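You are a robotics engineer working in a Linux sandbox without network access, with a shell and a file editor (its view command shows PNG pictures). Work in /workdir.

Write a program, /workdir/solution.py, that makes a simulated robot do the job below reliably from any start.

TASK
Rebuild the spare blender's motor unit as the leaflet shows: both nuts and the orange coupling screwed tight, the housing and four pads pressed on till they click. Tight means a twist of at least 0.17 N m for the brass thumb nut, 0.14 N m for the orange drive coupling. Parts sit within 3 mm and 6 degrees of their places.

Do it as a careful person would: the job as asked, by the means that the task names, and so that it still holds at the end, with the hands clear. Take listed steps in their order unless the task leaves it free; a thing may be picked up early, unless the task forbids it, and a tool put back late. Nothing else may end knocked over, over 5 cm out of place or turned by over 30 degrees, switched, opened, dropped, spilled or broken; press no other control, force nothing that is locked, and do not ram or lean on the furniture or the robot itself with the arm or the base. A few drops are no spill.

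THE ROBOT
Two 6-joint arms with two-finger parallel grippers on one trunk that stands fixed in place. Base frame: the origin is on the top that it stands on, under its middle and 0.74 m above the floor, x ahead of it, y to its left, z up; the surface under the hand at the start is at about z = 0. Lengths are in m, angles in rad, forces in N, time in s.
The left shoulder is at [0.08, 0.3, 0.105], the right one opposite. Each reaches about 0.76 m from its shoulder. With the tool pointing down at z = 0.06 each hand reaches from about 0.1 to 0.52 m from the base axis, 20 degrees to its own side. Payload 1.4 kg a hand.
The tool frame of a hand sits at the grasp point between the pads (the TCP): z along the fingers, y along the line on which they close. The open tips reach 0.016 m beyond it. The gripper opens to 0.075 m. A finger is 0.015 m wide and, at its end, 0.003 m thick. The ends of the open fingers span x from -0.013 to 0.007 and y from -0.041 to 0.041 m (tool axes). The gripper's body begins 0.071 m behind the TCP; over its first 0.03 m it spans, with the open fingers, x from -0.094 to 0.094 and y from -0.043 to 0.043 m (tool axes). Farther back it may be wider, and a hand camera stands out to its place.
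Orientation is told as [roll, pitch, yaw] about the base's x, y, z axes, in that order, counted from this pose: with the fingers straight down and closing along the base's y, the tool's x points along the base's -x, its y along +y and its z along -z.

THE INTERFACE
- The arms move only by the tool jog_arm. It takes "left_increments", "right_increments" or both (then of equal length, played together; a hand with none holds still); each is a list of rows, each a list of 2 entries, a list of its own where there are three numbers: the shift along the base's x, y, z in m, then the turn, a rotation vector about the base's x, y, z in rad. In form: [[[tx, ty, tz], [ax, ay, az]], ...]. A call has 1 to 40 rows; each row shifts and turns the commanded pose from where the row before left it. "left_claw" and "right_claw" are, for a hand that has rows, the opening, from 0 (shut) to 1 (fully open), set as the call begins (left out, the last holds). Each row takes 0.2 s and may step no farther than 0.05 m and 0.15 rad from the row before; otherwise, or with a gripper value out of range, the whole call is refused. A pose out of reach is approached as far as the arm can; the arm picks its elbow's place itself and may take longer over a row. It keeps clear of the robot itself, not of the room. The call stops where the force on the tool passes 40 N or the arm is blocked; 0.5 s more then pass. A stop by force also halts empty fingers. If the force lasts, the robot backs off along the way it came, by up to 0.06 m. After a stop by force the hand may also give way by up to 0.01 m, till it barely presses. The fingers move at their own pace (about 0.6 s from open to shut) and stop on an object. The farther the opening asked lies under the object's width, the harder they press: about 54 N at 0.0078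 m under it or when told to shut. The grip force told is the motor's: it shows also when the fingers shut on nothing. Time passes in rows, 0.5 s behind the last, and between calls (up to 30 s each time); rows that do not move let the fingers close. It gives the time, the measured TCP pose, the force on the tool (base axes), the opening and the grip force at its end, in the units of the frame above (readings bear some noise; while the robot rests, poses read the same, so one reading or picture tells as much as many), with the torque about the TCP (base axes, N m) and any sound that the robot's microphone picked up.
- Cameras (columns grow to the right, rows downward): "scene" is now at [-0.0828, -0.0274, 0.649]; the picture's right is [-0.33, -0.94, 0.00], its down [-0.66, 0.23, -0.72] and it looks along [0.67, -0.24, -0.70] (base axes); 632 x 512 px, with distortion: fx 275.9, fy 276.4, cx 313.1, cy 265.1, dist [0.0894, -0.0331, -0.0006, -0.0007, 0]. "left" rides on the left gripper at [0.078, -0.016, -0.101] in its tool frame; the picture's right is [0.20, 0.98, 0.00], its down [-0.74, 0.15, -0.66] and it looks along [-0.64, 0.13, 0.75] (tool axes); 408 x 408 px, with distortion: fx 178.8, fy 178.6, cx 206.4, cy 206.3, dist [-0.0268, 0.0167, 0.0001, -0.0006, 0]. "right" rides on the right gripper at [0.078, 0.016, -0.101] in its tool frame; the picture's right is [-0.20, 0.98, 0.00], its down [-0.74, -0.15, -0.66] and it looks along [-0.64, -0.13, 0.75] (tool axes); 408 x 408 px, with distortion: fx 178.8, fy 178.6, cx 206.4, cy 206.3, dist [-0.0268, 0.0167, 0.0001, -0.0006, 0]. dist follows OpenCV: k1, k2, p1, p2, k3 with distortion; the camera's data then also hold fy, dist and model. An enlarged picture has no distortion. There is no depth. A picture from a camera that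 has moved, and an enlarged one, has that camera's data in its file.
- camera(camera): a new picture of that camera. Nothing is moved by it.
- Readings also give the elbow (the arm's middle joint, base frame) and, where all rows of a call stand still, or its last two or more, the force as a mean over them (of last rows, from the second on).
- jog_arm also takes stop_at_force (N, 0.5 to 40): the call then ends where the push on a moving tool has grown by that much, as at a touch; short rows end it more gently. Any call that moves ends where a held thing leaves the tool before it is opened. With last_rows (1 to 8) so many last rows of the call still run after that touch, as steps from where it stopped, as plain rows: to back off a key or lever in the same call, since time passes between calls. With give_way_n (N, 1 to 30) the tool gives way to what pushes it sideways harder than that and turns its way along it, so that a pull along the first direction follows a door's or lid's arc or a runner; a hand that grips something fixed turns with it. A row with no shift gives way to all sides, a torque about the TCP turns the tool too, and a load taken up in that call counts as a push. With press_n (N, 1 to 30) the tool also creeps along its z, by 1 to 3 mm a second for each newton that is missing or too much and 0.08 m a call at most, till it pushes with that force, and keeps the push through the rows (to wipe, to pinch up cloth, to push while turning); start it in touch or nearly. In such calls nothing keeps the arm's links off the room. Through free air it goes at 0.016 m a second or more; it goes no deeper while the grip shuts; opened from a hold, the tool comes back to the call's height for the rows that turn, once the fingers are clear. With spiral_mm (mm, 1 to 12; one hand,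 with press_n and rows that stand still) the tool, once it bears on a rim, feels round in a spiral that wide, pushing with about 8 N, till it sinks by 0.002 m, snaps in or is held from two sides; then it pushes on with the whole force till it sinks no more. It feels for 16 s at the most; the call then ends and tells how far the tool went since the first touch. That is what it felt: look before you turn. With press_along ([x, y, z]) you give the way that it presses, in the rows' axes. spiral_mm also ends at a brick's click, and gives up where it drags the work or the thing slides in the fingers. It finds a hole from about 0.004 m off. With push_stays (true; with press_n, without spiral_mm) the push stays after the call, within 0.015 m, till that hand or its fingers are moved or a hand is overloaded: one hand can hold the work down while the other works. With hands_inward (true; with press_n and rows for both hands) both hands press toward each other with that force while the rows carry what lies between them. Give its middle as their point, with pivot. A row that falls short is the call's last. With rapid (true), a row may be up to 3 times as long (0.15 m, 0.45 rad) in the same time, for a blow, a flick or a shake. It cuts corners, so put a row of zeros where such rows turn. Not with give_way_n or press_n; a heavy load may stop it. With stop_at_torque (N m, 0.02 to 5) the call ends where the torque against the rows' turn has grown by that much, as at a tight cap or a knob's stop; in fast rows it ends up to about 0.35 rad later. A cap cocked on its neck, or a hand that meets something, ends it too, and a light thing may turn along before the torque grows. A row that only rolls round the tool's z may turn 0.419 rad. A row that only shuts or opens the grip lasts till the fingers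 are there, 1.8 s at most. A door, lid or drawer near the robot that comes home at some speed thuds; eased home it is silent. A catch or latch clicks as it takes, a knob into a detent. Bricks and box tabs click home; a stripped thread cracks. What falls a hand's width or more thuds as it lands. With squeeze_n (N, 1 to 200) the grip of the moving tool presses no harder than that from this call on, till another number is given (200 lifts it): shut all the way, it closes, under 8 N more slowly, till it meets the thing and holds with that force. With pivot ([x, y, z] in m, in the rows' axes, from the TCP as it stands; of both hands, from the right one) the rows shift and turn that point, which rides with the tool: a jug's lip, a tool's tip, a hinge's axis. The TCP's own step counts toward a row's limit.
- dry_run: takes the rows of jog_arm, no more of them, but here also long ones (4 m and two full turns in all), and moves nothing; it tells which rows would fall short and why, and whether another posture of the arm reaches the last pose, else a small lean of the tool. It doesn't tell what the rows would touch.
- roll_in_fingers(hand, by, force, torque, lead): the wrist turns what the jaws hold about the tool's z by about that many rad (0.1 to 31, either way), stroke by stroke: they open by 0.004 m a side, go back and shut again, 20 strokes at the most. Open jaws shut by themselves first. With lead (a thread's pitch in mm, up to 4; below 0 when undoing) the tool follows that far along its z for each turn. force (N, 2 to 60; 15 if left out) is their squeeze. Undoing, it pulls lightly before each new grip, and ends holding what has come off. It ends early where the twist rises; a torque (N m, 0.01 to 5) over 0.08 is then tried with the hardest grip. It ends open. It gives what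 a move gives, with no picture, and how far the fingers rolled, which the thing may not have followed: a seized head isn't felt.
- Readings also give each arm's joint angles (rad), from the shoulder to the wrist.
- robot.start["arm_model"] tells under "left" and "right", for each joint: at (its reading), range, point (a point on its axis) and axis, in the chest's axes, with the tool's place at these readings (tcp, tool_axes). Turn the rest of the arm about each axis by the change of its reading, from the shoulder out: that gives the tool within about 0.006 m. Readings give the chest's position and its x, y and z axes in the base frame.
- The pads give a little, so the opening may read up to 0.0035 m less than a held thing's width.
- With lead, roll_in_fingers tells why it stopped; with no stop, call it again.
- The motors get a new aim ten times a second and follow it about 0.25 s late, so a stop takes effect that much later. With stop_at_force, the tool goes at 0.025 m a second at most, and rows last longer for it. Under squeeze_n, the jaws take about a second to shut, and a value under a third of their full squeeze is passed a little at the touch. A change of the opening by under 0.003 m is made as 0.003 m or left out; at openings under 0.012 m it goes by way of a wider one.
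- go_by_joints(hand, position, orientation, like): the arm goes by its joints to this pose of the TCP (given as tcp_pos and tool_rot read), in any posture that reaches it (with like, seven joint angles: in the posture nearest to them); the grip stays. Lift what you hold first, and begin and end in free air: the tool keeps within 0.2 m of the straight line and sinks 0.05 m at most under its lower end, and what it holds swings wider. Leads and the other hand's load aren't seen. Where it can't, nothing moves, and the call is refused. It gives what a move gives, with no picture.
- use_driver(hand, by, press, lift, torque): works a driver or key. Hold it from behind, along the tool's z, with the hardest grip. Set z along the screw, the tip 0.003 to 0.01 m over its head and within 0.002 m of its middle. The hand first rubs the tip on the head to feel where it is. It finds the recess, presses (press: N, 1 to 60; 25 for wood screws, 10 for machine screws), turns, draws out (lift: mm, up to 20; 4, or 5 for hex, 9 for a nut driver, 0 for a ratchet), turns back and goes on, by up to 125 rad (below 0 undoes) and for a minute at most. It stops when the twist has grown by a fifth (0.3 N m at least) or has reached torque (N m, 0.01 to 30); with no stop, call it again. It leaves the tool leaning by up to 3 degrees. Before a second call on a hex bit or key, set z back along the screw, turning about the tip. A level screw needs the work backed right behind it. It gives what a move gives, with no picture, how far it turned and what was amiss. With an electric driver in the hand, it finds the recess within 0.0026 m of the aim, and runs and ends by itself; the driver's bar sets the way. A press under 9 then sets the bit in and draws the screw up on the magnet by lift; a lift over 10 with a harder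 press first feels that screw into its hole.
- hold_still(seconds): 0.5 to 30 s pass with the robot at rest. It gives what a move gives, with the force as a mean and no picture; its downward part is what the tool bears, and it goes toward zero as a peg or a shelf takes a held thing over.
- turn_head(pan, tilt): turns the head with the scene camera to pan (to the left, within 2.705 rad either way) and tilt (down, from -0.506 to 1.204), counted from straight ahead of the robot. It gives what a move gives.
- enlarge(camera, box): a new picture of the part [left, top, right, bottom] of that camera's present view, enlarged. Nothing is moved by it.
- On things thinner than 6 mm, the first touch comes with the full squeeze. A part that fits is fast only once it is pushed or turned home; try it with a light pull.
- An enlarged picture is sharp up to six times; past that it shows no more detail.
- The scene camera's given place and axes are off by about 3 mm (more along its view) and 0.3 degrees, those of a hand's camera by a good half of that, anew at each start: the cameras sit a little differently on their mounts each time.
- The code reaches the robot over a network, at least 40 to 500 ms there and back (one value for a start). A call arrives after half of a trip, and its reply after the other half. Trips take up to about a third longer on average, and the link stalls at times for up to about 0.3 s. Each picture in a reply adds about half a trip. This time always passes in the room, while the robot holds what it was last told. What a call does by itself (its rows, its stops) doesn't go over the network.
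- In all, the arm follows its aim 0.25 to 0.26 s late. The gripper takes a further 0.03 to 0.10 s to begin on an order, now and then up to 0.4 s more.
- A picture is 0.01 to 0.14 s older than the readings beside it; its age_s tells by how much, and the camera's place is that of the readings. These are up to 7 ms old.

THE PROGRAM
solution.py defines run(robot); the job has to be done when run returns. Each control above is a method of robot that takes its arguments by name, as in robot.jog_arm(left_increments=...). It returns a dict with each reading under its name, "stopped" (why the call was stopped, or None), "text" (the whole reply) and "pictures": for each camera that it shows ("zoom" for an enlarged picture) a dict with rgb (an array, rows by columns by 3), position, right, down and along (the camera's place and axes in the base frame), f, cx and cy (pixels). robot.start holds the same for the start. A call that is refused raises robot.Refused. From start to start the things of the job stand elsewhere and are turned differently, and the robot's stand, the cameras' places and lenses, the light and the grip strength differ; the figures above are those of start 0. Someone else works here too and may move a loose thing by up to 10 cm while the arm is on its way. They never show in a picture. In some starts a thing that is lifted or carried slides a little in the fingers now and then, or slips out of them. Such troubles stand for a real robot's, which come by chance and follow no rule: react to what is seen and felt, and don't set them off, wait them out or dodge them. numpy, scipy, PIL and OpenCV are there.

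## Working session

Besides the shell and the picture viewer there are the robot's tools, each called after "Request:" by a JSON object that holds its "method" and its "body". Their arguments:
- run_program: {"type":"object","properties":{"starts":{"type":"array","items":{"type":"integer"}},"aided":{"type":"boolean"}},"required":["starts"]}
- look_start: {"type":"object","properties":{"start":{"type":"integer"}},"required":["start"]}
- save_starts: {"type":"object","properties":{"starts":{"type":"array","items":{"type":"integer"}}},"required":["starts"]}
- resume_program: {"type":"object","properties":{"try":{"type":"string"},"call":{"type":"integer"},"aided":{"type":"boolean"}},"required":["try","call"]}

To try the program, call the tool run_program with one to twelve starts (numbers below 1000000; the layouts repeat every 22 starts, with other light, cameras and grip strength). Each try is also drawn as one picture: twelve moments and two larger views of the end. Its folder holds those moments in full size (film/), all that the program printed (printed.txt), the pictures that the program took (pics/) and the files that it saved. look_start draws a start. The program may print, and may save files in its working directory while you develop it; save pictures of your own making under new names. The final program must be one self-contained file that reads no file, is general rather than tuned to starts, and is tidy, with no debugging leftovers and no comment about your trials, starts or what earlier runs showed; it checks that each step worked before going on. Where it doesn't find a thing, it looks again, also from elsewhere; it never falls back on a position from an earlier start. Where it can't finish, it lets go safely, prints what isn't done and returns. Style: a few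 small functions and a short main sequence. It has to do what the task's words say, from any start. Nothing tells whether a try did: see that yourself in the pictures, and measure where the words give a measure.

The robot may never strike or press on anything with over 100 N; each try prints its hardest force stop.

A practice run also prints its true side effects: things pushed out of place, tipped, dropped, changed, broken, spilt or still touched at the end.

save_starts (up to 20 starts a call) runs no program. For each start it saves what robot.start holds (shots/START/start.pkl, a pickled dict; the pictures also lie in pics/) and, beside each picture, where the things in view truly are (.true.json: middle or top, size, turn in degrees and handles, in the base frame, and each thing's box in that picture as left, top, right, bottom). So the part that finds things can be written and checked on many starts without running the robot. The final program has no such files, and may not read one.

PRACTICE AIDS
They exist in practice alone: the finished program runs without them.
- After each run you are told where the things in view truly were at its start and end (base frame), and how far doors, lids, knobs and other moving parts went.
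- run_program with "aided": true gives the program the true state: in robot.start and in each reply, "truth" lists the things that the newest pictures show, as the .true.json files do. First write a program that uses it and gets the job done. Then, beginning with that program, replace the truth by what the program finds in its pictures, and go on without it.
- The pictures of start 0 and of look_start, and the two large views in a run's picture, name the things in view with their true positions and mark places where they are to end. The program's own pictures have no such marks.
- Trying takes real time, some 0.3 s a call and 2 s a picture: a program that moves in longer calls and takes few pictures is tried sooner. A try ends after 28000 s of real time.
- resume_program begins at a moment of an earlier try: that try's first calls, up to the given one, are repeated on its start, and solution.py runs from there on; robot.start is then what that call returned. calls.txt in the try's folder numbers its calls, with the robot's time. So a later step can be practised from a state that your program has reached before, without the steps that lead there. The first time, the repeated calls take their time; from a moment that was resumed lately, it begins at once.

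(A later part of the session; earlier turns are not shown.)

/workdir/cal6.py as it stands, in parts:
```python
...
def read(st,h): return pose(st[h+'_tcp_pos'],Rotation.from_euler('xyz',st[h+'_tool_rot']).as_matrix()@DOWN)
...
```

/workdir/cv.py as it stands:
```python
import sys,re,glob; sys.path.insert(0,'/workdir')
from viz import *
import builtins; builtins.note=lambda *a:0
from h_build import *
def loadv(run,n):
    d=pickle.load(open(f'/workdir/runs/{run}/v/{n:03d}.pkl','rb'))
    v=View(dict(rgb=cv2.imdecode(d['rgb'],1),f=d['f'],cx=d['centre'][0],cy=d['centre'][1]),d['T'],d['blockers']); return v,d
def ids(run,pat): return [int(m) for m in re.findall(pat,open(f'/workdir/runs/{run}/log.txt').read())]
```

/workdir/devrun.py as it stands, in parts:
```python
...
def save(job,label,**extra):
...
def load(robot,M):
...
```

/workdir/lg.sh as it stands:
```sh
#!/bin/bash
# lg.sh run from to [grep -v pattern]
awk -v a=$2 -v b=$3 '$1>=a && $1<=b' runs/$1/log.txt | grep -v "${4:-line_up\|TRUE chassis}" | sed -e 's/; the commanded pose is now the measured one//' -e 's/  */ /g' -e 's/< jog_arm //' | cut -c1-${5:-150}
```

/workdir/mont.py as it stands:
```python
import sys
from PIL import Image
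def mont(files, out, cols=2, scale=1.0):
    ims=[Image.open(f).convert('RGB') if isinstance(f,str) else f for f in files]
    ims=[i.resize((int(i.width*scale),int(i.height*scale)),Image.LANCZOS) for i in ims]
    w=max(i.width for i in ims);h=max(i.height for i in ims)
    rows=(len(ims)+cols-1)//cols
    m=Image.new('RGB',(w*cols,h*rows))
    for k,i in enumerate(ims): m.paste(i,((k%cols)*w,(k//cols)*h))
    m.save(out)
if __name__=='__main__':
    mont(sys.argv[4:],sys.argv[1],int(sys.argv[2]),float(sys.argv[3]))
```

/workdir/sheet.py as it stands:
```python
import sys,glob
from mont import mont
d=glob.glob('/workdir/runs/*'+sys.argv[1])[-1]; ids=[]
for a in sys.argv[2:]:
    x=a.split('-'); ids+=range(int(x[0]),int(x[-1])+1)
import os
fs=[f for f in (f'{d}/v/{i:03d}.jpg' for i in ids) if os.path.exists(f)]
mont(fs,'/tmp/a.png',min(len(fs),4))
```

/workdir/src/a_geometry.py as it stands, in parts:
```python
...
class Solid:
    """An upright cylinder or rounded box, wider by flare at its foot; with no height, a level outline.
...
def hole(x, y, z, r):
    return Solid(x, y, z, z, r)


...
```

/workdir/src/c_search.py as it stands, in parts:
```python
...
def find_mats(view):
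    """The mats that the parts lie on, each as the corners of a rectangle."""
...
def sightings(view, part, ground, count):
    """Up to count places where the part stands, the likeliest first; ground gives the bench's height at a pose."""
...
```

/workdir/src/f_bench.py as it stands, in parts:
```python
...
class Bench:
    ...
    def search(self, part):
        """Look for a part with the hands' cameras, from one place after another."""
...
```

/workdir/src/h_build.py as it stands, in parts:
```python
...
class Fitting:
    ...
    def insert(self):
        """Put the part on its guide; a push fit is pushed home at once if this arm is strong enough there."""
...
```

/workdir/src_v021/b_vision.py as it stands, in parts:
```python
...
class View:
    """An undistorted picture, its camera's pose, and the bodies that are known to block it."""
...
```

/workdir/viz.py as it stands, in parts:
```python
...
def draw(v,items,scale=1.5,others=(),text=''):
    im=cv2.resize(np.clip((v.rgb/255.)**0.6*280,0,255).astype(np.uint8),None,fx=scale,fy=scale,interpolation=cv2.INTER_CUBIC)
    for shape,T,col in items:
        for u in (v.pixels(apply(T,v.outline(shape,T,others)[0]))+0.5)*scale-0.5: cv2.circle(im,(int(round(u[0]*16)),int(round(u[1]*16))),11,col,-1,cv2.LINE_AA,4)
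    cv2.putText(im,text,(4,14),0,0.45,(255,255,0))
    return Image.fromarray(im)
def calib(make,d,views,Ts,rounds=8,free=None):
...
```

```bash
cd /workdir && export OMP_NUM_THREADS=1 OPENBLAS_NUM_THREADS=1; ls runs/022_start15/survey*; cat > /tmp/t.py <<'EOF'
import sys; sys.path.insert(0,'/workdir')
from cv import *
builtins.note=print
d=pickle.load(open(sorted(glob.glob('/workdir/runs/022_start15/survey_*.pkl'))[0],'rb'))
v=View(dict(rgb=cv2.imdecode(d['rgb'],1),f=d['f'],cx=d['centre'][0],cy=d['centre'][1]),d['T'])
print(find_mats(v))
print(sightings(v,CHASSIS,lambda T:0,1))
EOF
python /tmp/t.py; ./lg.sh 022_start10 1120 1240 | head -60
```

```text
runs/022_start15/survey_138.jpg
runs/022_start15/survey_138.pkl
runs/022_start15/survey_258.jpg
runs/022_start15/survey_258.pkl
runs/022_start15/survey_8.jpg
runs/022_start15/survey_8.pkl
[array([[0.18, 0.23],
       [0.18, 0.51],
       [0.49, 0.51],
       [0.49, 0.23]], dtype=float32), array([[ 0.18, -0.38],
       [ 0.17, -0.11],
       [ 0.48, -0.1 ],
       [ 0.49, -0.37]], dtype=float32)]
spot chassis 0.42892358258011504 0.82784575 [ 0.32  0.07 -0.  ]
spot chassis 0.16375727348295926 0.5620524 [ 0.49 -0.22  0.  ]
spot chassis 0.22585924713584288 0.32154334 [ 0.29  0.06 -0.  ]
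[]
1120.2 plan pad right 0.4146
1125.4 travel right 0.15 0 [ 0.7 1.4 0.7 -1.2 2.9 -0.6]
1125.4 look #161 pad 0.87 d [-7.7 0.7 2.4 -9.3 -1.6 -0. ] at [ 235.1 -464.9 10.4]
1127.5 look #162 pad 0.85 d [ -0.5 0.8 1.5 -12.4 2.4 -0.1] at [ 234.9 -463.4 9.5]
1128.9 at grip [-0. -0.7 0.3 -3.6 -1.7 0.1]
1130.3 gripped 0.015 35.9 [-0.4 -0.3 -1. 2.2 -1. -1.8]
1135.9 travel right 0.15 0 [ -1.1 -0.8 5.7 7.3 -14.5 0.1]
1135.9 look #163 housing 0.76 d [-1.4 0. -1.5 -7.4 8.4 10.4] at [ 364.8 -224.5 12.3]
1135.9 held #164 pad 0.36 d [ 0.8 0.3 -0. -0. 13.4 0.2] at [ 316.9 -260.5 146.2]
1140.4 look #165 housing 0.75 d [ 0. -0.7 0.5 11.4 -1.7 -3.4] at [ 367.1 -223.5 14.6]
1140.4 held #166 pad 0.43 d [ -0. -0.1 0.1 4. -13.7 0.1] at [ 317.7 -259.6 130.7]
1144.0 lowered pad to 0 at [-0.5 -0.4 5.6] [3.6, 1.8, 6.9]
1145.0 lowered pad to -0.001 at [-0.9 -0.3 5.1] [3.7, 2.4, 8.8]
1145.0 look #167 housing 0.71 d [-0.1 -0.1 -0.6 1. 0.3 2.2] at [ 366.8 -224.5 13.6]
1145.0 held #168 pad 0.38 d [ 0.4 0.1 -0.4 5.7 11.5 0.3] at [ 316.7 -262.4 123.5]
1145.0 SEEN pad [-0.3 -0.1 5.4] [ 11.4 -12.7 -1. ]
1147.5 pushed 10 [-0.1 0.3 -0.6 0.1 0.4 1.3] [-0.5, 0.3, 8.1]
1148.5 pushed 14.5 [ 0. 0.4 -0.9 -1.1 -0.1 1.9] [-1.3, 0.5, 10.6]
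1149.5 pushed 19 [ 0. 0.4 -1.4 -0. 1.3 1.2] [1.4, 0.2, 17.7]
1150.5 pushed 23.5 [-0.6 0.2 -3.1 -0.7 7.9 0.7] [-0.5, 1.3, 21.1]
1151.5 pushed 28 [-1.6 1. -5.9 -2.8 19.5 2.7] [-1.4, -1.0, 22.7]
1156.6 travel right 0 0 [-0.9 0.1 -0.6 5.6 -2.7 4.2]
1156.6 look #169 housing 0.75 d [ 0.4 -0.3 0.3 -3.4 -0.6 0. ] at [ 367.1 -225.1 14. ]
1160.7 look #170 housing 0.65 d [-0.3 0.5 0.3 4.8 -2.1 -4.3] at [ 366.7 -224.7 14.3]
1162.7 touch right 0.1 [ 2.2 0.1 7. 9.1 -35.2 -0.9]
1164.7 pushed 10 [ 2.1 0.9 -9.8 -0.6 11.8 3.7] [-1.9, -0.6, 0.0]
1165.7 pushed 14.5 [ 1. 0.6 -14.7 -4.2 35.6 3.4] [1.7, 0.1, 4.8]
1166.7 pushed 19 [ 0.9 0.7 -15.1 -4.8 36.4 1.6] [3.1, 1.3, 10.3]
1167.7 pushed 23.5 [ 0.8 0.9 -15.6 -5.5 37.2 2.9] [2.5, 0.5, 13.4]
1168.7 pushed 28 [ 0.9 0.6 -15.9 -5.2 38.3 1.5] [0.7, 1.1, 16.3]
1170.7 TROUBLE the pad did not click
1172.2 travel left 0.35 0 [-1.2 -0. -3.6 2.5 10.2 2.8]
1176.4 travel right 0.35 0 [ 3.4 3.1 -6.8 8. 31.6 5.7]
1176.4 unit #171 housing 0.81 d [ 3.8 -2.8 -0.1 -6.8 2.1 6.1] at [ 370.4 -227.8 14. ]
1176.4 survey 19
1187.1 travel right 0 0 [ -0.4 -4.2 12.6 -10.9 -49.3 9.6]
1187.1 look #172 housing 0.70 d [-4. 4.2 -0.1 3.2 -2.1 0.2] at [ 366.4 -223.6 13.9]
1191.2 look #173 housing 0.70 d [ 0.4 -1.5 0.3 0.1 -0.4 -5.4] at [ 366.9 -226.8 14. ]
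1192.9 touch right 0.1 [ 0.4 -0.6 -2.7 7.1 -3.6 1. ]
1194.9 pushed 10 [-0.4 -0.3 -5.3 -3.7 13.7 -0. ] [0.5, 0.1, 6.4]
1195.9 pushed 14.5 [-0.4 -0.3 -5.7 -3.9 14.8 -0. ] [0.7, 1.1, 10.7]
1196.9 pushed 19 [-0.4 -0. -6. -4. 16.1 -0. ] [-1.7, 0.3, 13.0]
1197.9 pushed 23.5 [-0.5 -0.3 -6.6 -4.2 18.2 0.1] [-2.0, -0.2, 17.6]
1198.9 pushed 28 [-0.3 -0.2 -7.1 -4.6 18.3 0.7] [0.6, -0.1, 22.5]
1200.9 TROUBLE the pad did not click
1202.2 travel left 0.35 0 [ 0.9 -0.6 -2.5 1.7 9. -4.5]
1206.4 travel right 0.35 0 [ 3.3 -0.2 -6.2 11.3 32.4 1.2]
1206.4 unit #174 housing 0.81 d [ 3.7 -0.9 0.1 -2.8 0.5 8.9] at [ 370.5 -227.8 14. ]
1206.4 survey 19
1218.1 travel right 0 0 [ 2.1 -2.3 10.7 -3.9 -51.6 8.2]
1218.1 look #175 housing 0.71 d [-4.2 2.3 -0.5 -2.6 0.9 -4.8] at [ 366.3 -225.5 13.5]
1222.1 look #176 housing 0.70 d [ 0.5 -1.1 0.5 3.8 -1.9 -3. ] at [ 367.6 -226.7 14.4]
1224.1 touch right 0.1 [ 0.5 -1.1 -3.6 4.3 2.7 -2.5]
1226.1 pushed 10 [-0.2 0.1 -4.6 -4.1 13.8 1.6] [1.0, 0.6, 7.7]
1227.1 pushed 14.5 [-0.1 0.1 -5. -4. 14.2 1.7] [-0.4, -0.2, 10.5]
1228.1 pushed 19 [-0.1 0.2 -5.3 -3.9 14.3 1.8] [-0.8, 0.2, 13.3]
1229.1 pushed 23.5 [ 0. 0.1 -5.6 -4.3 15.3 1.5] [-0.4, 1.1, 18.0]
1230.2 pushed 28 [-0.2 0.6 -6.4 -5.2 16.5 3.9] [-0.8, 0.2, 22.0]
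1232.2 TROUBLE the pad did not click
1232.2 GAVE UP pad the pad did not click
```

```bash
cd /workdir && export OMP_NUM_THREADS=1 OPENBLAS_NUM_THREADS=1; for s in 4 9 10 12 14 16 17; do echo "== $s"; grep -h "lowered pad to -0.001\|SPIRAL pad\|SEEN pad\|held #[0-9]* pad\|heard" runs/022_start$s/log.txt | awk '$1>1000' | sed -e 's/  */ /g' -e 's/.*held #\([0-9]*\) pad \([0-9.]*\).*/#\1:\2/' -e 's/.*lowered pad to -0.001 at \(\[[^]]*\]\).*/L\1/' -e 's/.*SPIRAL pad at/SP/' -e 's/.*SEEN pad \(\[[^]]*\]\).*/S\1/' -e 's/.*heard.*/CLICK@/' | tr '\n' ' ' | tr '@' '\n'; echo; done; python sheet.py 022_start10 162-169
```

```text
== 4
#149:0.52 #151:0.47 #153:0.78 S[-0.4 0.1 -0.1] CLICK
 #157:0.55 #159:0.47 #161:0.78 S[-0.7 0.5 2.5] CLICK
 #165:0.42 #167:0.39 SP [ 2.3 1.2 -0.8] #169:0.68 S[0.3 0.5 2.3] CLICK
 #173:0.37 #175:0.70 #177:0.78 S[-0.3 0.2 2.3] CLICK
 
== 9
CLICK
 #154:0.43 #156:0.49 #158:0.77 S[-0.6 0.4 2.5] CLICK
 #162:0.44 #164:0.38 L[ 0.2 -0.6 5.6] #166:0.47 S[-0.3 -0.4 6.4] #168:0.41 CLICK
 SP [ 2.2 1.8 -0.6] #170:0.82 S[0.5 1.3 1.3] #174:0.43 #176:0.38 SP [2.5 3.1 0.6] #178:0.88 S[1.4 1.3 0.4] CLICK
 #182:0.37 #184:0.76 #186:0.88 S[ 0.2 -0.1 2.7] CLICK
 
== 10
#156:0.39 #158:0.53 #160:0.83 S[0. 0.2 2.1] CLICK
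 #164:0.36 #166:0.43 L[-0.9 -0.3 5.1] #168:0.38 S[-0.3 -0.1 5.4] #180:0.34 #182:0.47 CLICK
 SP [0.8 3.4 0.2] #184:0.72 S[0.8 1.1 1.4] #188:0.49 #190:0.41 L[ 1.2 -0.2 0.6] #192:0.81 S[-0.2 0.1 2.3] CLICK
 
== 12
CLICK
 #169:0.48 #171:0.52 #173:0.68 S[-0.4 -0.4 2.8] CLICK
 #177:0.39 #179:0.49 #181:0.72 S[0.7 0.2 2.1] CLICK
 #185:0.44 #187:0.50 SP [1.8 3.2 1.5] #189:0.81 S[0.3 2.1 2.6] CLICK
 #193:0.37 #195:0.74 #197:0.79 S[-0.5 -0.4 2.6] CLICK
 
== 14
CLICK
 CLICK
 CLICK
 CLICK
 #150:0.48 CLICK
 #152:0.47 #154:0.70 S[-0.4 0.1 2.6] CLICK
 CLICK
 #158:0.47 #160:0.44 #162:0.72 S[ 0.5 -0.1 1.4] CLICK
 CLICK
 #166:0.44 #168:0.45 #170:0.65 S[0.6 0.8 2.3] CLICK
 CLICK
 #174:0.32 #176:0.81 #178:0.82 S[-0.1 -0.3 2.4] CLICK
 CLICK
 CLICK
 
== 16
#154:0.39 #156:0.48 #158:0.65 S[-0.8 0. 3.3] CLICK
 #162:0.52 #164:0.47 SP [1.1 0.7 1.9] #166:0.72 S[-0.2 0.9 2.8] CLICK
 #170:0.41 #172:0.40 SP [ 1.1 -1.1 7.2] #174:0.44 S[ 1.3 -0.9 8.5] #176:0.43 SP [ 1.4 -0.6 7.8] #178:0.46 S[0.6 0.2 9.5] #180:0.56 SP [ 0.3 -0.5 8. ] #182:0.50 S[0.5 0.3 9.7] #187:0.48 #189:0.44 SP [0.6 0.2 7.2] #191:0.46 S[ 1.5 -0.7 8.1] #193:0.60 SP [ 1.4 -0.9 7. ] #195:0.50 S[ 1.5 -1.3 8.8] #197:0.64 L[-0.1 0.8 2.9] #199:0.68 S[0.4 1.1 3.2] CLICK
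 #203:0.52 #205:0.78 #207:0.71 S[-0.1 -0.1 2.7] CLICK
 
== 17
#154:0.45 #156:0.49 L[-0.4 0.3 2.9] #158:0.73 S[0.1 0. 2.6] CLICK
 #162:0.37 #164:0.39 #166:0.73 S[-0.6 0.2 2.3] CLICK
 #170:0.39 #172:0.47 #174:0.71 S[0.4 0.1 2.3] CLICK
 #178:0.39 #180:0.69 #182:0.78 S[-0.4 -0.1 2.8] CLICK
 
```

View /tmp/a.png

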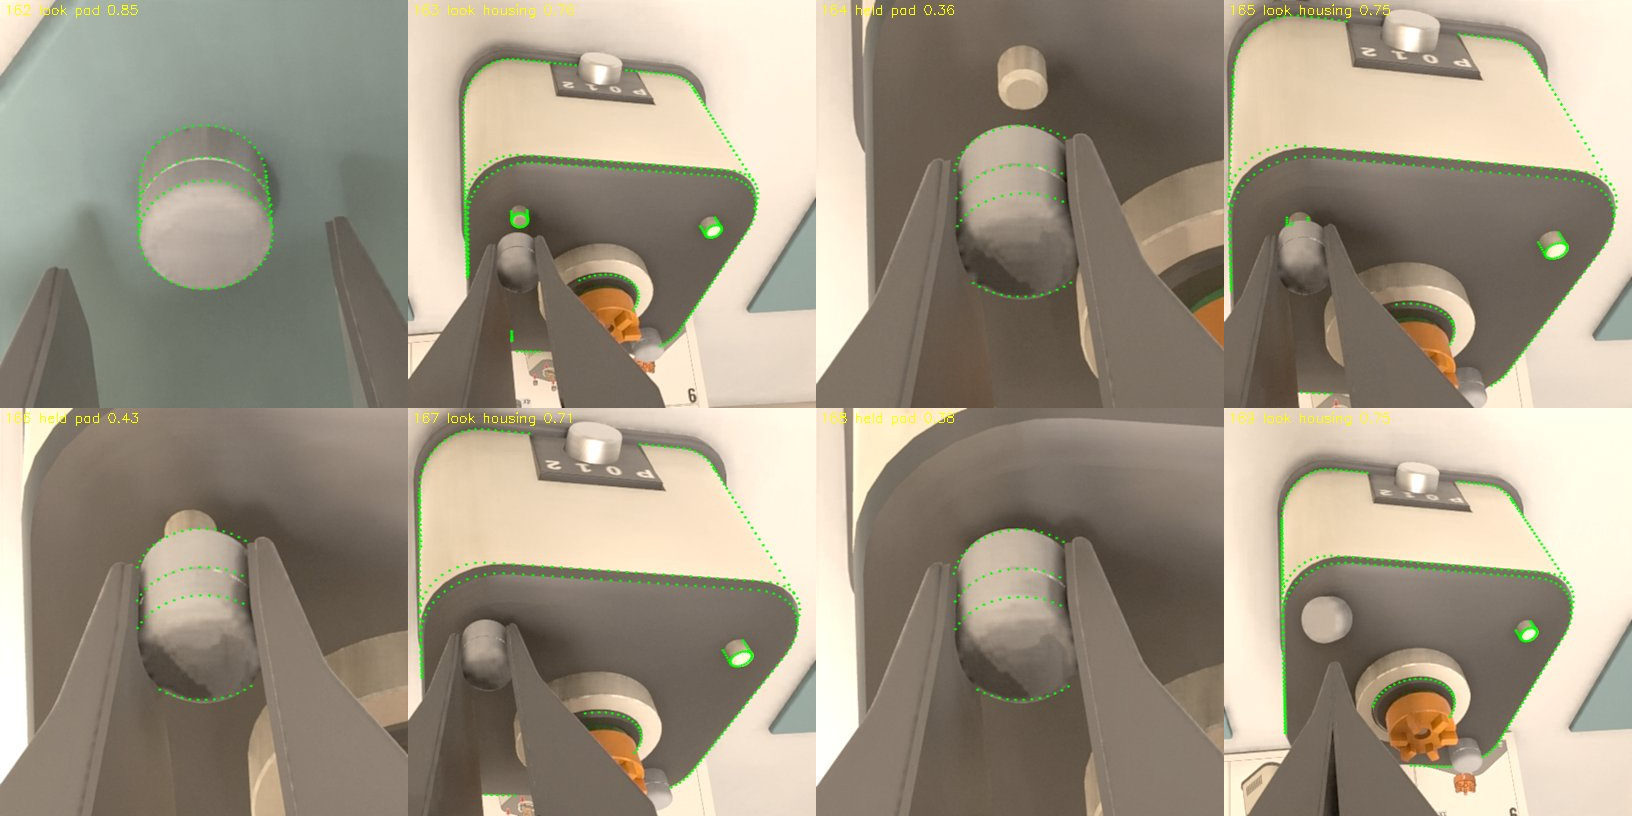

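```bash
cd /workdir && export OMP_NUM_THREADS=1 OPENBLAS_NUM_THREADS=1; ./lg.sh 022_start16 1236 1300 "TRUE" | head -34; python sheet.py 022_start16 169-176
```

```text
1237.5 at grip [ 0.4 -1.2 0.3 0.8 2.9 -5.3]
1238.9 gripped 0.0149 35.1 [ 0.3 -0.6 -0.4 3.4 3.8 0. ]
1244.5 travel right 0.07 0 [ -0.6 -3.5 4.8 6.7 -16.5 -0.2]
1244.5 look #169 housing 0.69 d [-0.6 0.1 -1.2 -3.6 8.8 2.5] at [ 394. -189.8 12.6]
1244.5 held #170 pad 0.41 d [-0.4 -0.6 0.3 4.7 0.3 0.1] at [ 427. -247.3 145.7]
1251.2 line_up 2 [ 1.1 0.3 0.1 -3.8 0.4 -1.2]
1251.2 look #171 housing 0.78 d [ 0.1 -0.6 0.5 10.8 1. -2.3] at [ 395.6 -190.4 14.3]
1251.2 held #172 pad 0.40 d [ 0. 1.2 -0. 10.1 -2.7 0. ] at [ 427.2 -242.1 130.3]
1254.0 line_up 0 [-0.4 0.6 0.4 2.7 2.3 0.7]
1255.1 lowered pad to 0 at [ 0.1 -0.8 8. ] [4.4, 1.3, 6.1]
1256.0 the right tool went since the first touch: [0.001, 0.0002, -0.0001]
1273.5 SPIRAL pad at [ 1.1 -1.1 7.2]
1274.4 look #173 housing 0.73 d [ 0.1 0.1 -0.3 -1.3 -5.6 -2. ] at [ 395.8 -191.2 13.8]
1274.4 held #174 pad 0.44 d [-0.4 0.2 0.2 15.1 -2.9 0.8] at [ 429.7 -245.2 126.9]
1274.4 SEEN pad [ 1.3 -0.9 8.5] [ 27.9 -57.6 21.7]
1280.3 line_up 1 [-0.3 -0.2 0.7 4.8 -0.3 -5.3]
1280.3 look #175 housing 0.79 d [ 0. 0.3 0.3 0.5 -1.2 3.1] at [ 394.9 -191.6 14.1]
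1280.3 held #176 pad 0.43 d [-0.4 0.1 0.5 5.9 1. 0. ] at [ 426.9 -244.9 129.9]
1289.0 line_up 3 [-0.4 0.3 -0.1 4.1 -3.2 3.6]
1290.1 lowered pad to 0 at [ 0.1 -0.1 8.5] [4.1, 0.8, 6.7]
1291.0 the right tool went since the first touch: [0.0009, 0.0004, -0.0002]
```

View /tmp/a.png

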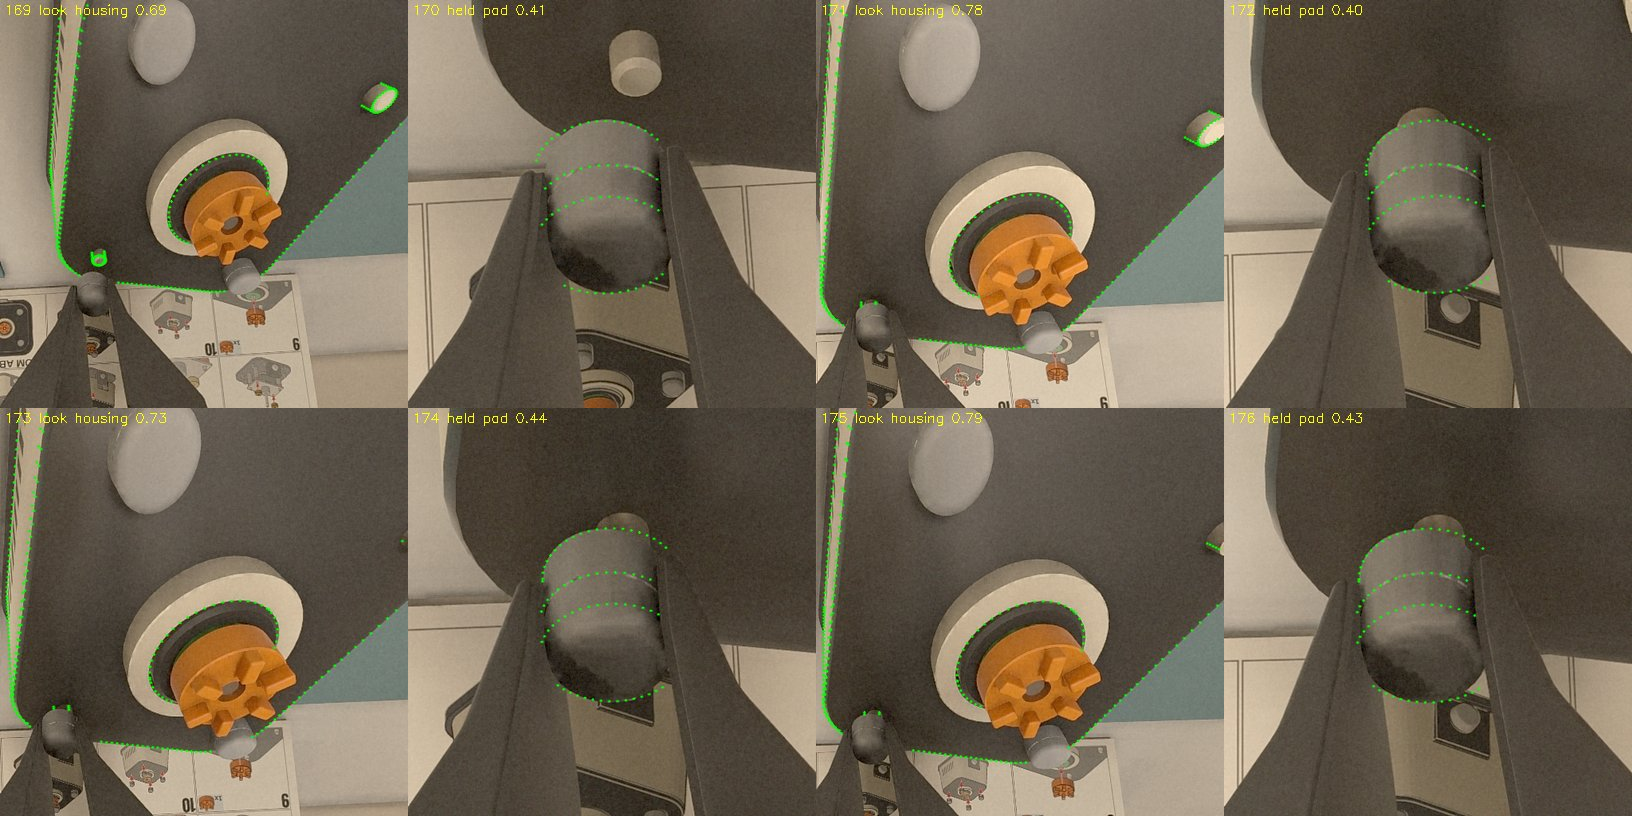

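```bash
cd /workdir && export OMP_NUM_THREADS=1 OPENBLAS_NUM_THREADS=1; python sheet.py 022_start17 162 164 166 170 172 174 178 180
```

```text
(no output)
```

View /tmp/a.png

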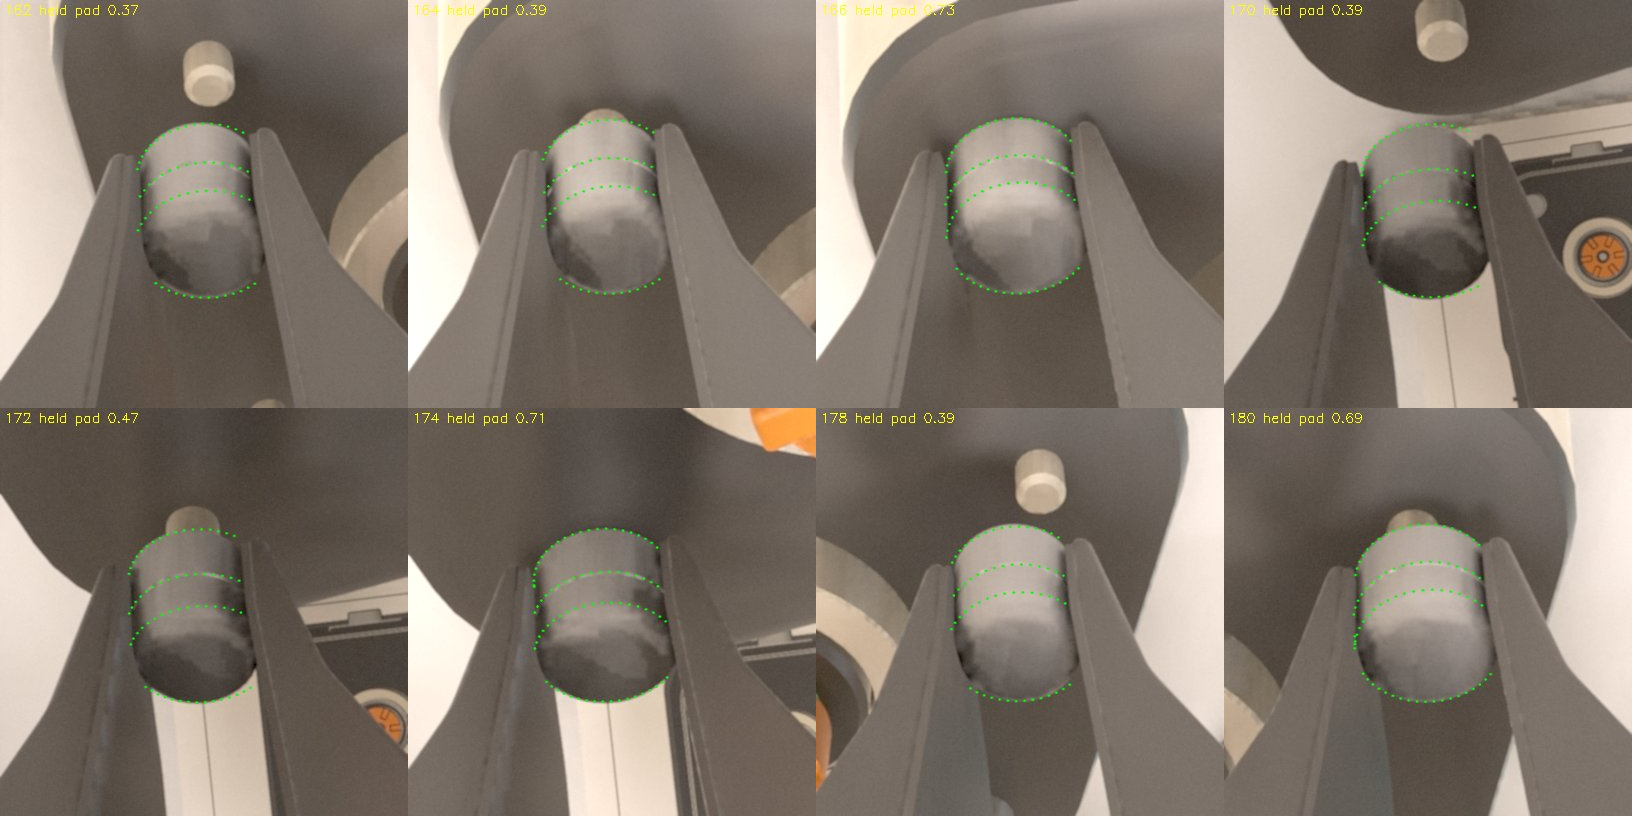

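```bash
cd /workdir && export OMP_NUM_THREADS=1 OPENBLAS_NUM_THREADS=1; cat > stats.py <<'EOF'
import sys,re,glob,numpy as np,collections
np.set_printoptions(linewidth=200,suppress=True,precision=1)
S=collections.defaultdict(list); F=collections.defaultdict(list)
ENT=dict(capacitor=10.9,switch=15.6,mount=21,motor=18.6,nut=15.8,fan=53,housing=41,ring=14.5,washer=13.5,coupling=9.7,pad=7)
vec=lambda s:np.array(s.split(),float)
for f in [f for r in sys.argv[1:] for f in glob.glob(f'runs/{r}_*/log.txt')]:
    L=open(f).read().split('\n'); first=None; sp=False
    for l in L:
        if m:=re.search(r'lowered (\w+) to (\S+) at \[([^]]*)\]',l):
            if first is None: first=vec(m[3])
        if 'SPIRAL' in l: sp=True
        if m:=re.search(r'SEEN (\w+) \[([^]]*)\]',l):
            S[m[1]].append([*vec(m[2]),sp]); 
            if first is not None: F[m[1]].append([*first,sp])
            first=None; sp=False
for k,v in S.items():
    v=np.array(v); g=v[v[:,3]==0]; f=np.array(F[k])
    print(f'{k:10s} n={len(v)} spirals={int(v[:,3].sum())} seen mean',g[:,:3].mean(0),'sd',g[:,:3].std(0),'zmax %.1f'%g[:,2].max(),'| caught at',' '.join(str(x[:3]).replace('  ',' ') for x in f[f[:,3]==1][:9]))
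EOF
python stats.py 022; ./lg.sh 022_start12 355 445 "TRUE" | cut -c1-120 | head -50
```

```text
capacitor  n=9 spirals=0 seen mean [ 0.4 -0.1  1.8] sd [0.5 0.3 0.3] zmax 2.3 | caught at 
switch     n=9 spirals=0 seen mean [ 0.9 -0.6 -0.7] sd [0.4 0.3 0.1] zmax -0.4 | caught at 
mount      n=39 spirals=13 seen mean [ 0.6 -0.2  0.1] sd [0.8 0.3 1.2] zmax 4.4 | caught at [ 0.1 -0.3 19.6] [-1. -0.2 27. ] [ 0.1 -0.5 26.5] [-1. -0.4 27.8] [ 0.  0.7 28.8] [-0.9 0.5 27.6] [-0.3 0.3 26.7] [ 0.3 -0.8 26.5] [ 0.3 0.3 26.8]
motor      n=9 spirals=0 seen mean [-0.4  0.   0.8] sd [0.5 0.3 0.2] zmax 1.1 | caught at 
nut        n=24 spirals=11 seen mean [ 1.7 -0.3  5.9] sd [0.4 0.1 0.4] zmax 7.1 | caught at [-1.1 -0.4 15.2] [-1.1 0. 15.7] [ 0.1 0.4 18.9] [ 4.4 2.7 13.9] [ 2.9 1.8 17.2] [-0.7 -0.3 15.2] [ 5. -0.6 15.9] [ 0.3 0.3 15.6] [ 0.1 -0.3 16.1]
fan        n=7 spirals=0 seen mean [-0.4 -0.6  1.1] sd [0.2 0.1 0.1] zmax 1.3 | caught at 
housing    n=12 spirals=6 seen mean [-1.  -0.2  2.8] sd [0.5 0.5 0.8] zmax 4.1 | caught at [-0.2 1. 41.1] [-1.4 -0.3 42.2] [-1.4 0.3 35.1] [-1.5 0.1 34.8] [-0.4 -0.4 42.5] [-0.2 -0.4 42. ]
ring       n=7 spirals=0 seen mean [-0.3 -0.2  1.9] sd [0.3 0.4 0.3] zmax 2.4 | caught at 
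washer     n=7 spirals=0 seen mean [-0.5 -0.1  5.8] sd [0.6 0.5 1.1] zmax 7.7 | caught at 
coupling   n=7 spirals=1 seen mean [-0.6  0.1  5.4] sd [0.6 0.7 0.3] zmax 5.9 | caught at [ 0.5 -0.1 10.1]
pad        n=34 spirals=11 seen mean [-0.1  0.1  2.7] sd [0.4 0.4 1.2] zmax 6.4 | caught at [-0.6 0.4 6.5] [-0.1 -0.2 7.5] [-1.2 -0.4 7. ] [ 0.1 -0.8 8. ] [ 0.1 -0.1 8.5] [-0.4 -0.2 9.1] [-0.5 0.3 8.4] [ 0.5 -0.5 8. ] [ 0. -0.3 7.2]
 355.5 gripped 0.0218 21.8 [-0.6 0.7 -3.5 0.6 1.4 2.8]
 360.5 travel right 0.07 0 [ 1.5 5.4 14.9 10.5 -30.3 11.3]
 360.5 look #74 chassis 0.77 d [-2.9 -1.3 -4.1 -7.7 22.4 -5. ] at [ 365. -211.3 -4.4]
 360.5 held #75 nut 0.48 d [ 0.7 0.7 -0.1 -7.1 -3.7 -0.4] at [ 394.7 -155.7 121.1]
 365.5 line_up 1 [-0.8 0.2 -0.9 1.2 2.4 -0.2]
 365.5 look #76 chassis 0.72 d [-0.1 -0.1 -0.3 -1. 1.5 1.7] at [ 370.8 -209. -1.1]
 365.5 held #77 nut 0.46 d [ 0.6 -0.2 -0.3 -5. 3.4 -0. ] at [ 393.6 -162.7 93.4]
 370.4 line_up 1 [ 0.2 -0. -1.5 -1. 1.1 -2.1]
 371.8 lowered nut to 0.0088 at [ 0.1 0.4 18.9] [-1.3, 0.7, 10.1]
 372.7 the right tool went since the first touch: [0.0059, 0.0011, -0.0058] | stopped in row 3 (right hand): it sank and
 388.8 SPIRAL nut at [ 4.9 3.9 14.3]
 390.1 lowered nut to 0.003 at [7.1 5.2 7.9] [0.7, 1.2, 1.5]
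 390.1 look #78 chassis 0.76 d [-0.9 1. 1.1 -1. -1.2 0.7] at [ 370.4 -207.8 0.4]
 390.1 held #79 nut 0.31 d [ 0. -0.1 -0.9 -11.6 21.6 -0.9] at [ 401.8 -158.7 79.1]
 390.1 SEEN nut [8.6 4.5 6.1] [ 4.6 -82. -11.6]
 396.4 line_up 1 [-0.2 0.5 0.8 1.7 -2.7 5.8]
 396.4 look #80 chassis 0.69 d [ 0.9 -1.1 -0.9 1.2 0.6 -1.4] at [ 371.1 -208.8 -0.6]
 396.4 held #81 nut 0.33 d [ -0.4 0.2 0.1 -10.2 10.8 0. ] at [ 390.9 -161.5 92.6]
 401.2 line_up 1 [ 0.2 -0.1 0.2 2.4 3.3 -4. ]
 402.3 lowered nut to 0.0088 at [ 4.4 2.7 13.9] [-0.4, 0.0, 3.1]
 403.2 the right tool went since the first touch: [0.0005, -0.0001, 0.0001]
 422.0 SPIRAL nut at [7.9 4.7 2.6]
 422.9 look #82 chassis 0.67 d [-0.3 0. 1.4 -9.6 -2.7 0.3] at [ 370.8 -208.8 0.9]
 422.9 held #83 nut 0.34 d [ 0.1 -0.2 -0. -9.7 14.4 -0.4] at [ 402.3 -159.4 75.6]
 422.9 SEEN nut [9.3 4.2 2.5] [ 34.5 -82.8 -1.7]
 429.2 line_up 1 [ 0.1 0.3 -0.3 3.3 2.4 -1.3]
 429.2 look #84 chassis 0.77 d [ 0.5 -0.3 -0.9 7.5 1.8 -0.5] at [ 370.1 -209. -0.3]
 429.2 held #85 nut 0.32 d [ 0.1 -0. 0.2 10.2 12.2 -0.1] at [ 391.1 -162.1 93.9]
 432.0 line_up 0 [-0.6 -0.1 0.2 -2.5 -2.6 0.7]
 433.1 lowered nut to 0.0088 at [ 2.9 1.8 17.2] [0.6, 2.1, 6.2]
 434.1 the right tool went since the first touch: [0.0023, 0.0002, -0.0102] | stopped in row 3 (right hand): it sank and
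 438.1 SPIRAL nut at [7.7 5. 3.2]
 438.1 look #86 chassis 0.66 d [ -0.3 0.9 -0. -5.3 -10.1 2.2] at [ 369.8 -208.1 -0.3]
 438.1 held #87 nut 0.35 d [ 0.1 -0.1 -0.1 2.2 13. 0.4] at [ 400.8 -159.7 75.4]
 438.1 SEEN nut [9.6 4. 3.3] [ 27.1 -28.9 -7.4]
 440.7 TROUBLE the nut does not go on
```

```bash
cd /workdir && export OMP_NUM_THREADS=1 OPENBLAS_NUM_THREADS=1; grep -h "held #[0-9]* nut" runs/022_start17/log.txt | cut -c1-100; python - <<'EOF'
import sys; sys.path.insert(0,'/workdir')
from cv import *
n17=ids('022_start17',r'held #(\d+) nut'); l17=ids('022_start17',r'look #(\d+) nut')
fs=[f'runs/022_start12/v/{n:03d}.jpg' for n in (73,75,77,79)]+[f'runs/022_start17/v/{n:03d}.jpg' for n in [l17[3]]+n17[:3]]
mont(fs,'/tmp/a.png',4)
EOF
```

```text
 430.7 held #84 nut 0.66 d [ 1.   0.1  0.2 -8.1  3.1 -0.3] at [ 394.4 -134.8  114.3]
 435.5 held #86 nut 0.63 d [ 0.  -0.  -0.1 -2.1 -2.   0. ] at [ 391.  -137.4   91.9]
 440.5 held #88 nut 0.67 d [ -0.1  -0.1   0.1 -10.7   6.6  -0.1] at [ 392.7 -137.2   78. ]
 611.5 held #96 nut 0.67 d [ 1.1 -0.2  0.   9.6 10.2  0.3] at [ 367.  -233.2  112.9]
 616.3 held #98 nut 0.68 d [-0.1  0.   0.  -0.5  4.8  0. ] at [ 360.1 -235.4   92. ]
 625.0 held #100 nut 0.68 d [-0.1  0.   0.  -5.  12.9  0. ] at [ 364.2 -234.8   77.4]
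```

View /tmp/a.png

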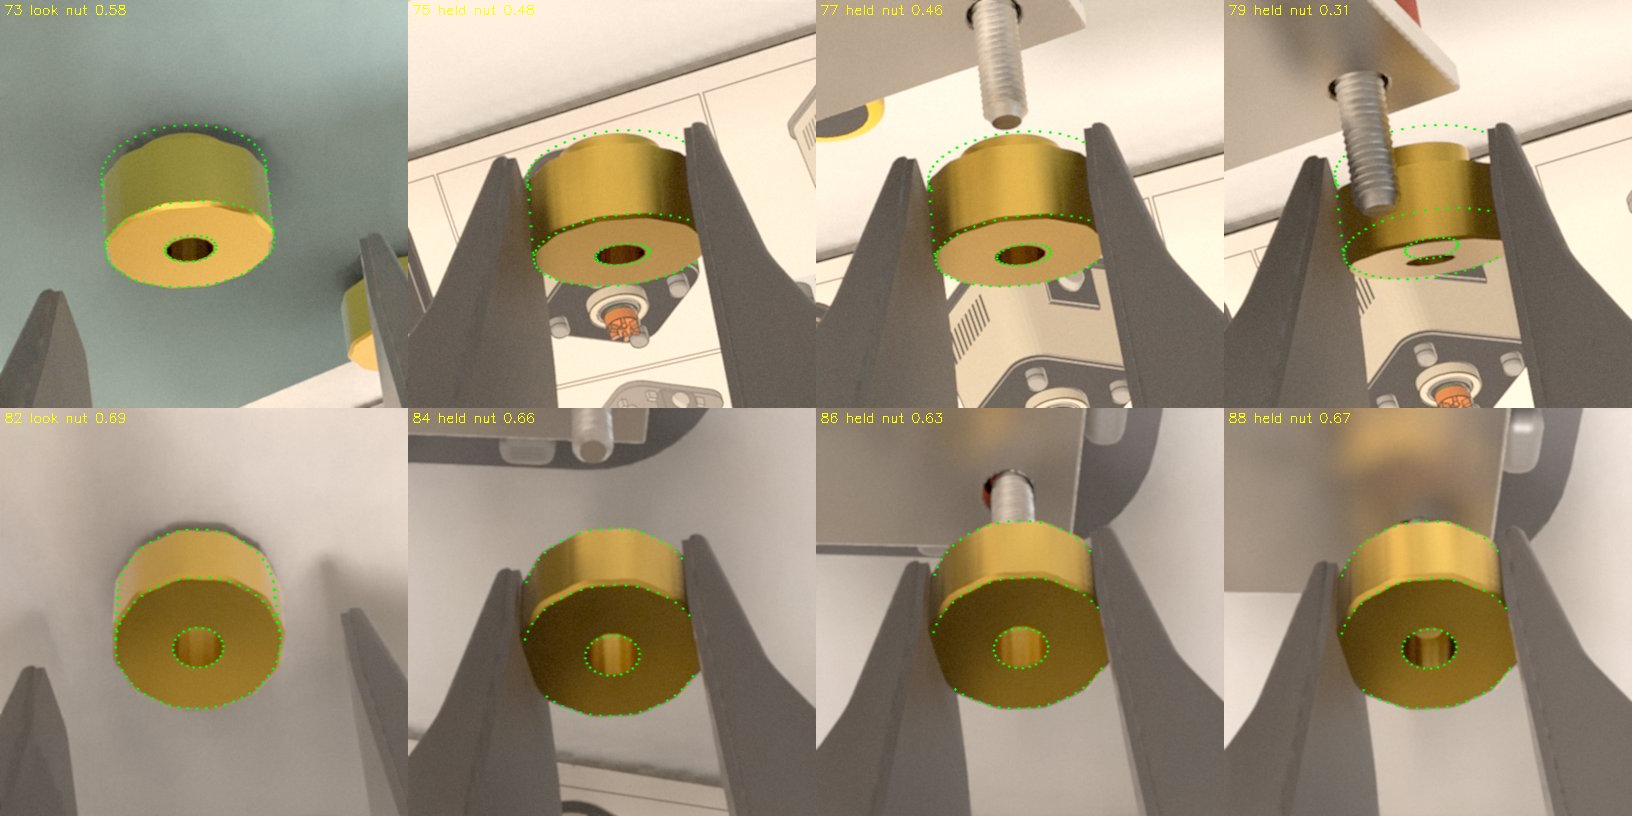

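```bash
cd /workdir && export OMP_NUM_THREADS=1 OPENBLAS_NUM_THREADS=1; cat > /tmp/c2.py <<'EOF'
import sys; sys.path.insert(0,'/workdir')
from cv import *
L=[(r,n) for r in ('022_start12','022_start17','022_start4','022_start9') for n in ids(r,r'(?:look|held) #(\d+) nut 0.[4-9]')][::2]
vs,Ts=zip(*[(v,d['fit']) for v,d in (loadv(*a) for a in L)]); Ts=list(Ts)
def mk(h,z0,r,rt,bore,rc,c0): return [Solid(0,0,h-0.6,h,rt,shows='t'),Solid(0,0,z0,h-0.6,r,shows='bs'),hole(0,0,h,bore),Solid(0,0,c0,z0,rc,shows='b')]
d,Ts=calib(mk,dict(h=14,z0=4,r=11.1,rt=10.8,bore=3.4,rc=7,c0=0),vs,Ts,free=['z0','rt','bore','rc','c0'])
k=len(vs); print(k)
ims=[draw(vs[i],[(mk(**d),Ts[i],(0,255,0))],1) for i in (0,1,2,3,k//2,k//2+1,k-2,k-1)]
W=Image.new('RGB',(408*4,408*2))
for i,im in enumerate(ims): W.paste(im,(408*(i%4),408*(i//4)))
W.save('/tmp/a.png')
EOF
python /tmp/c2.py
```

```text
z0=4.20(0.02) rt=10.65(0.01) bore=3.25(0.00) rc=6.87(0.02) c0=0.39(0.02) [0.63, 0.88, 0.8, 0.89, 0.79, 0.77, 0.77, 0.83, 0.82, 0.8, 0.88, 0.79, 0.9, 0.73, 0.74, 0.72, 0.81, 0.88, 0.8, 0.88, 0.89, 0.79, 0.79, 0.81, 0.88, 0.78, 0.84, 0.78, 0.8, 0.79]
30
```

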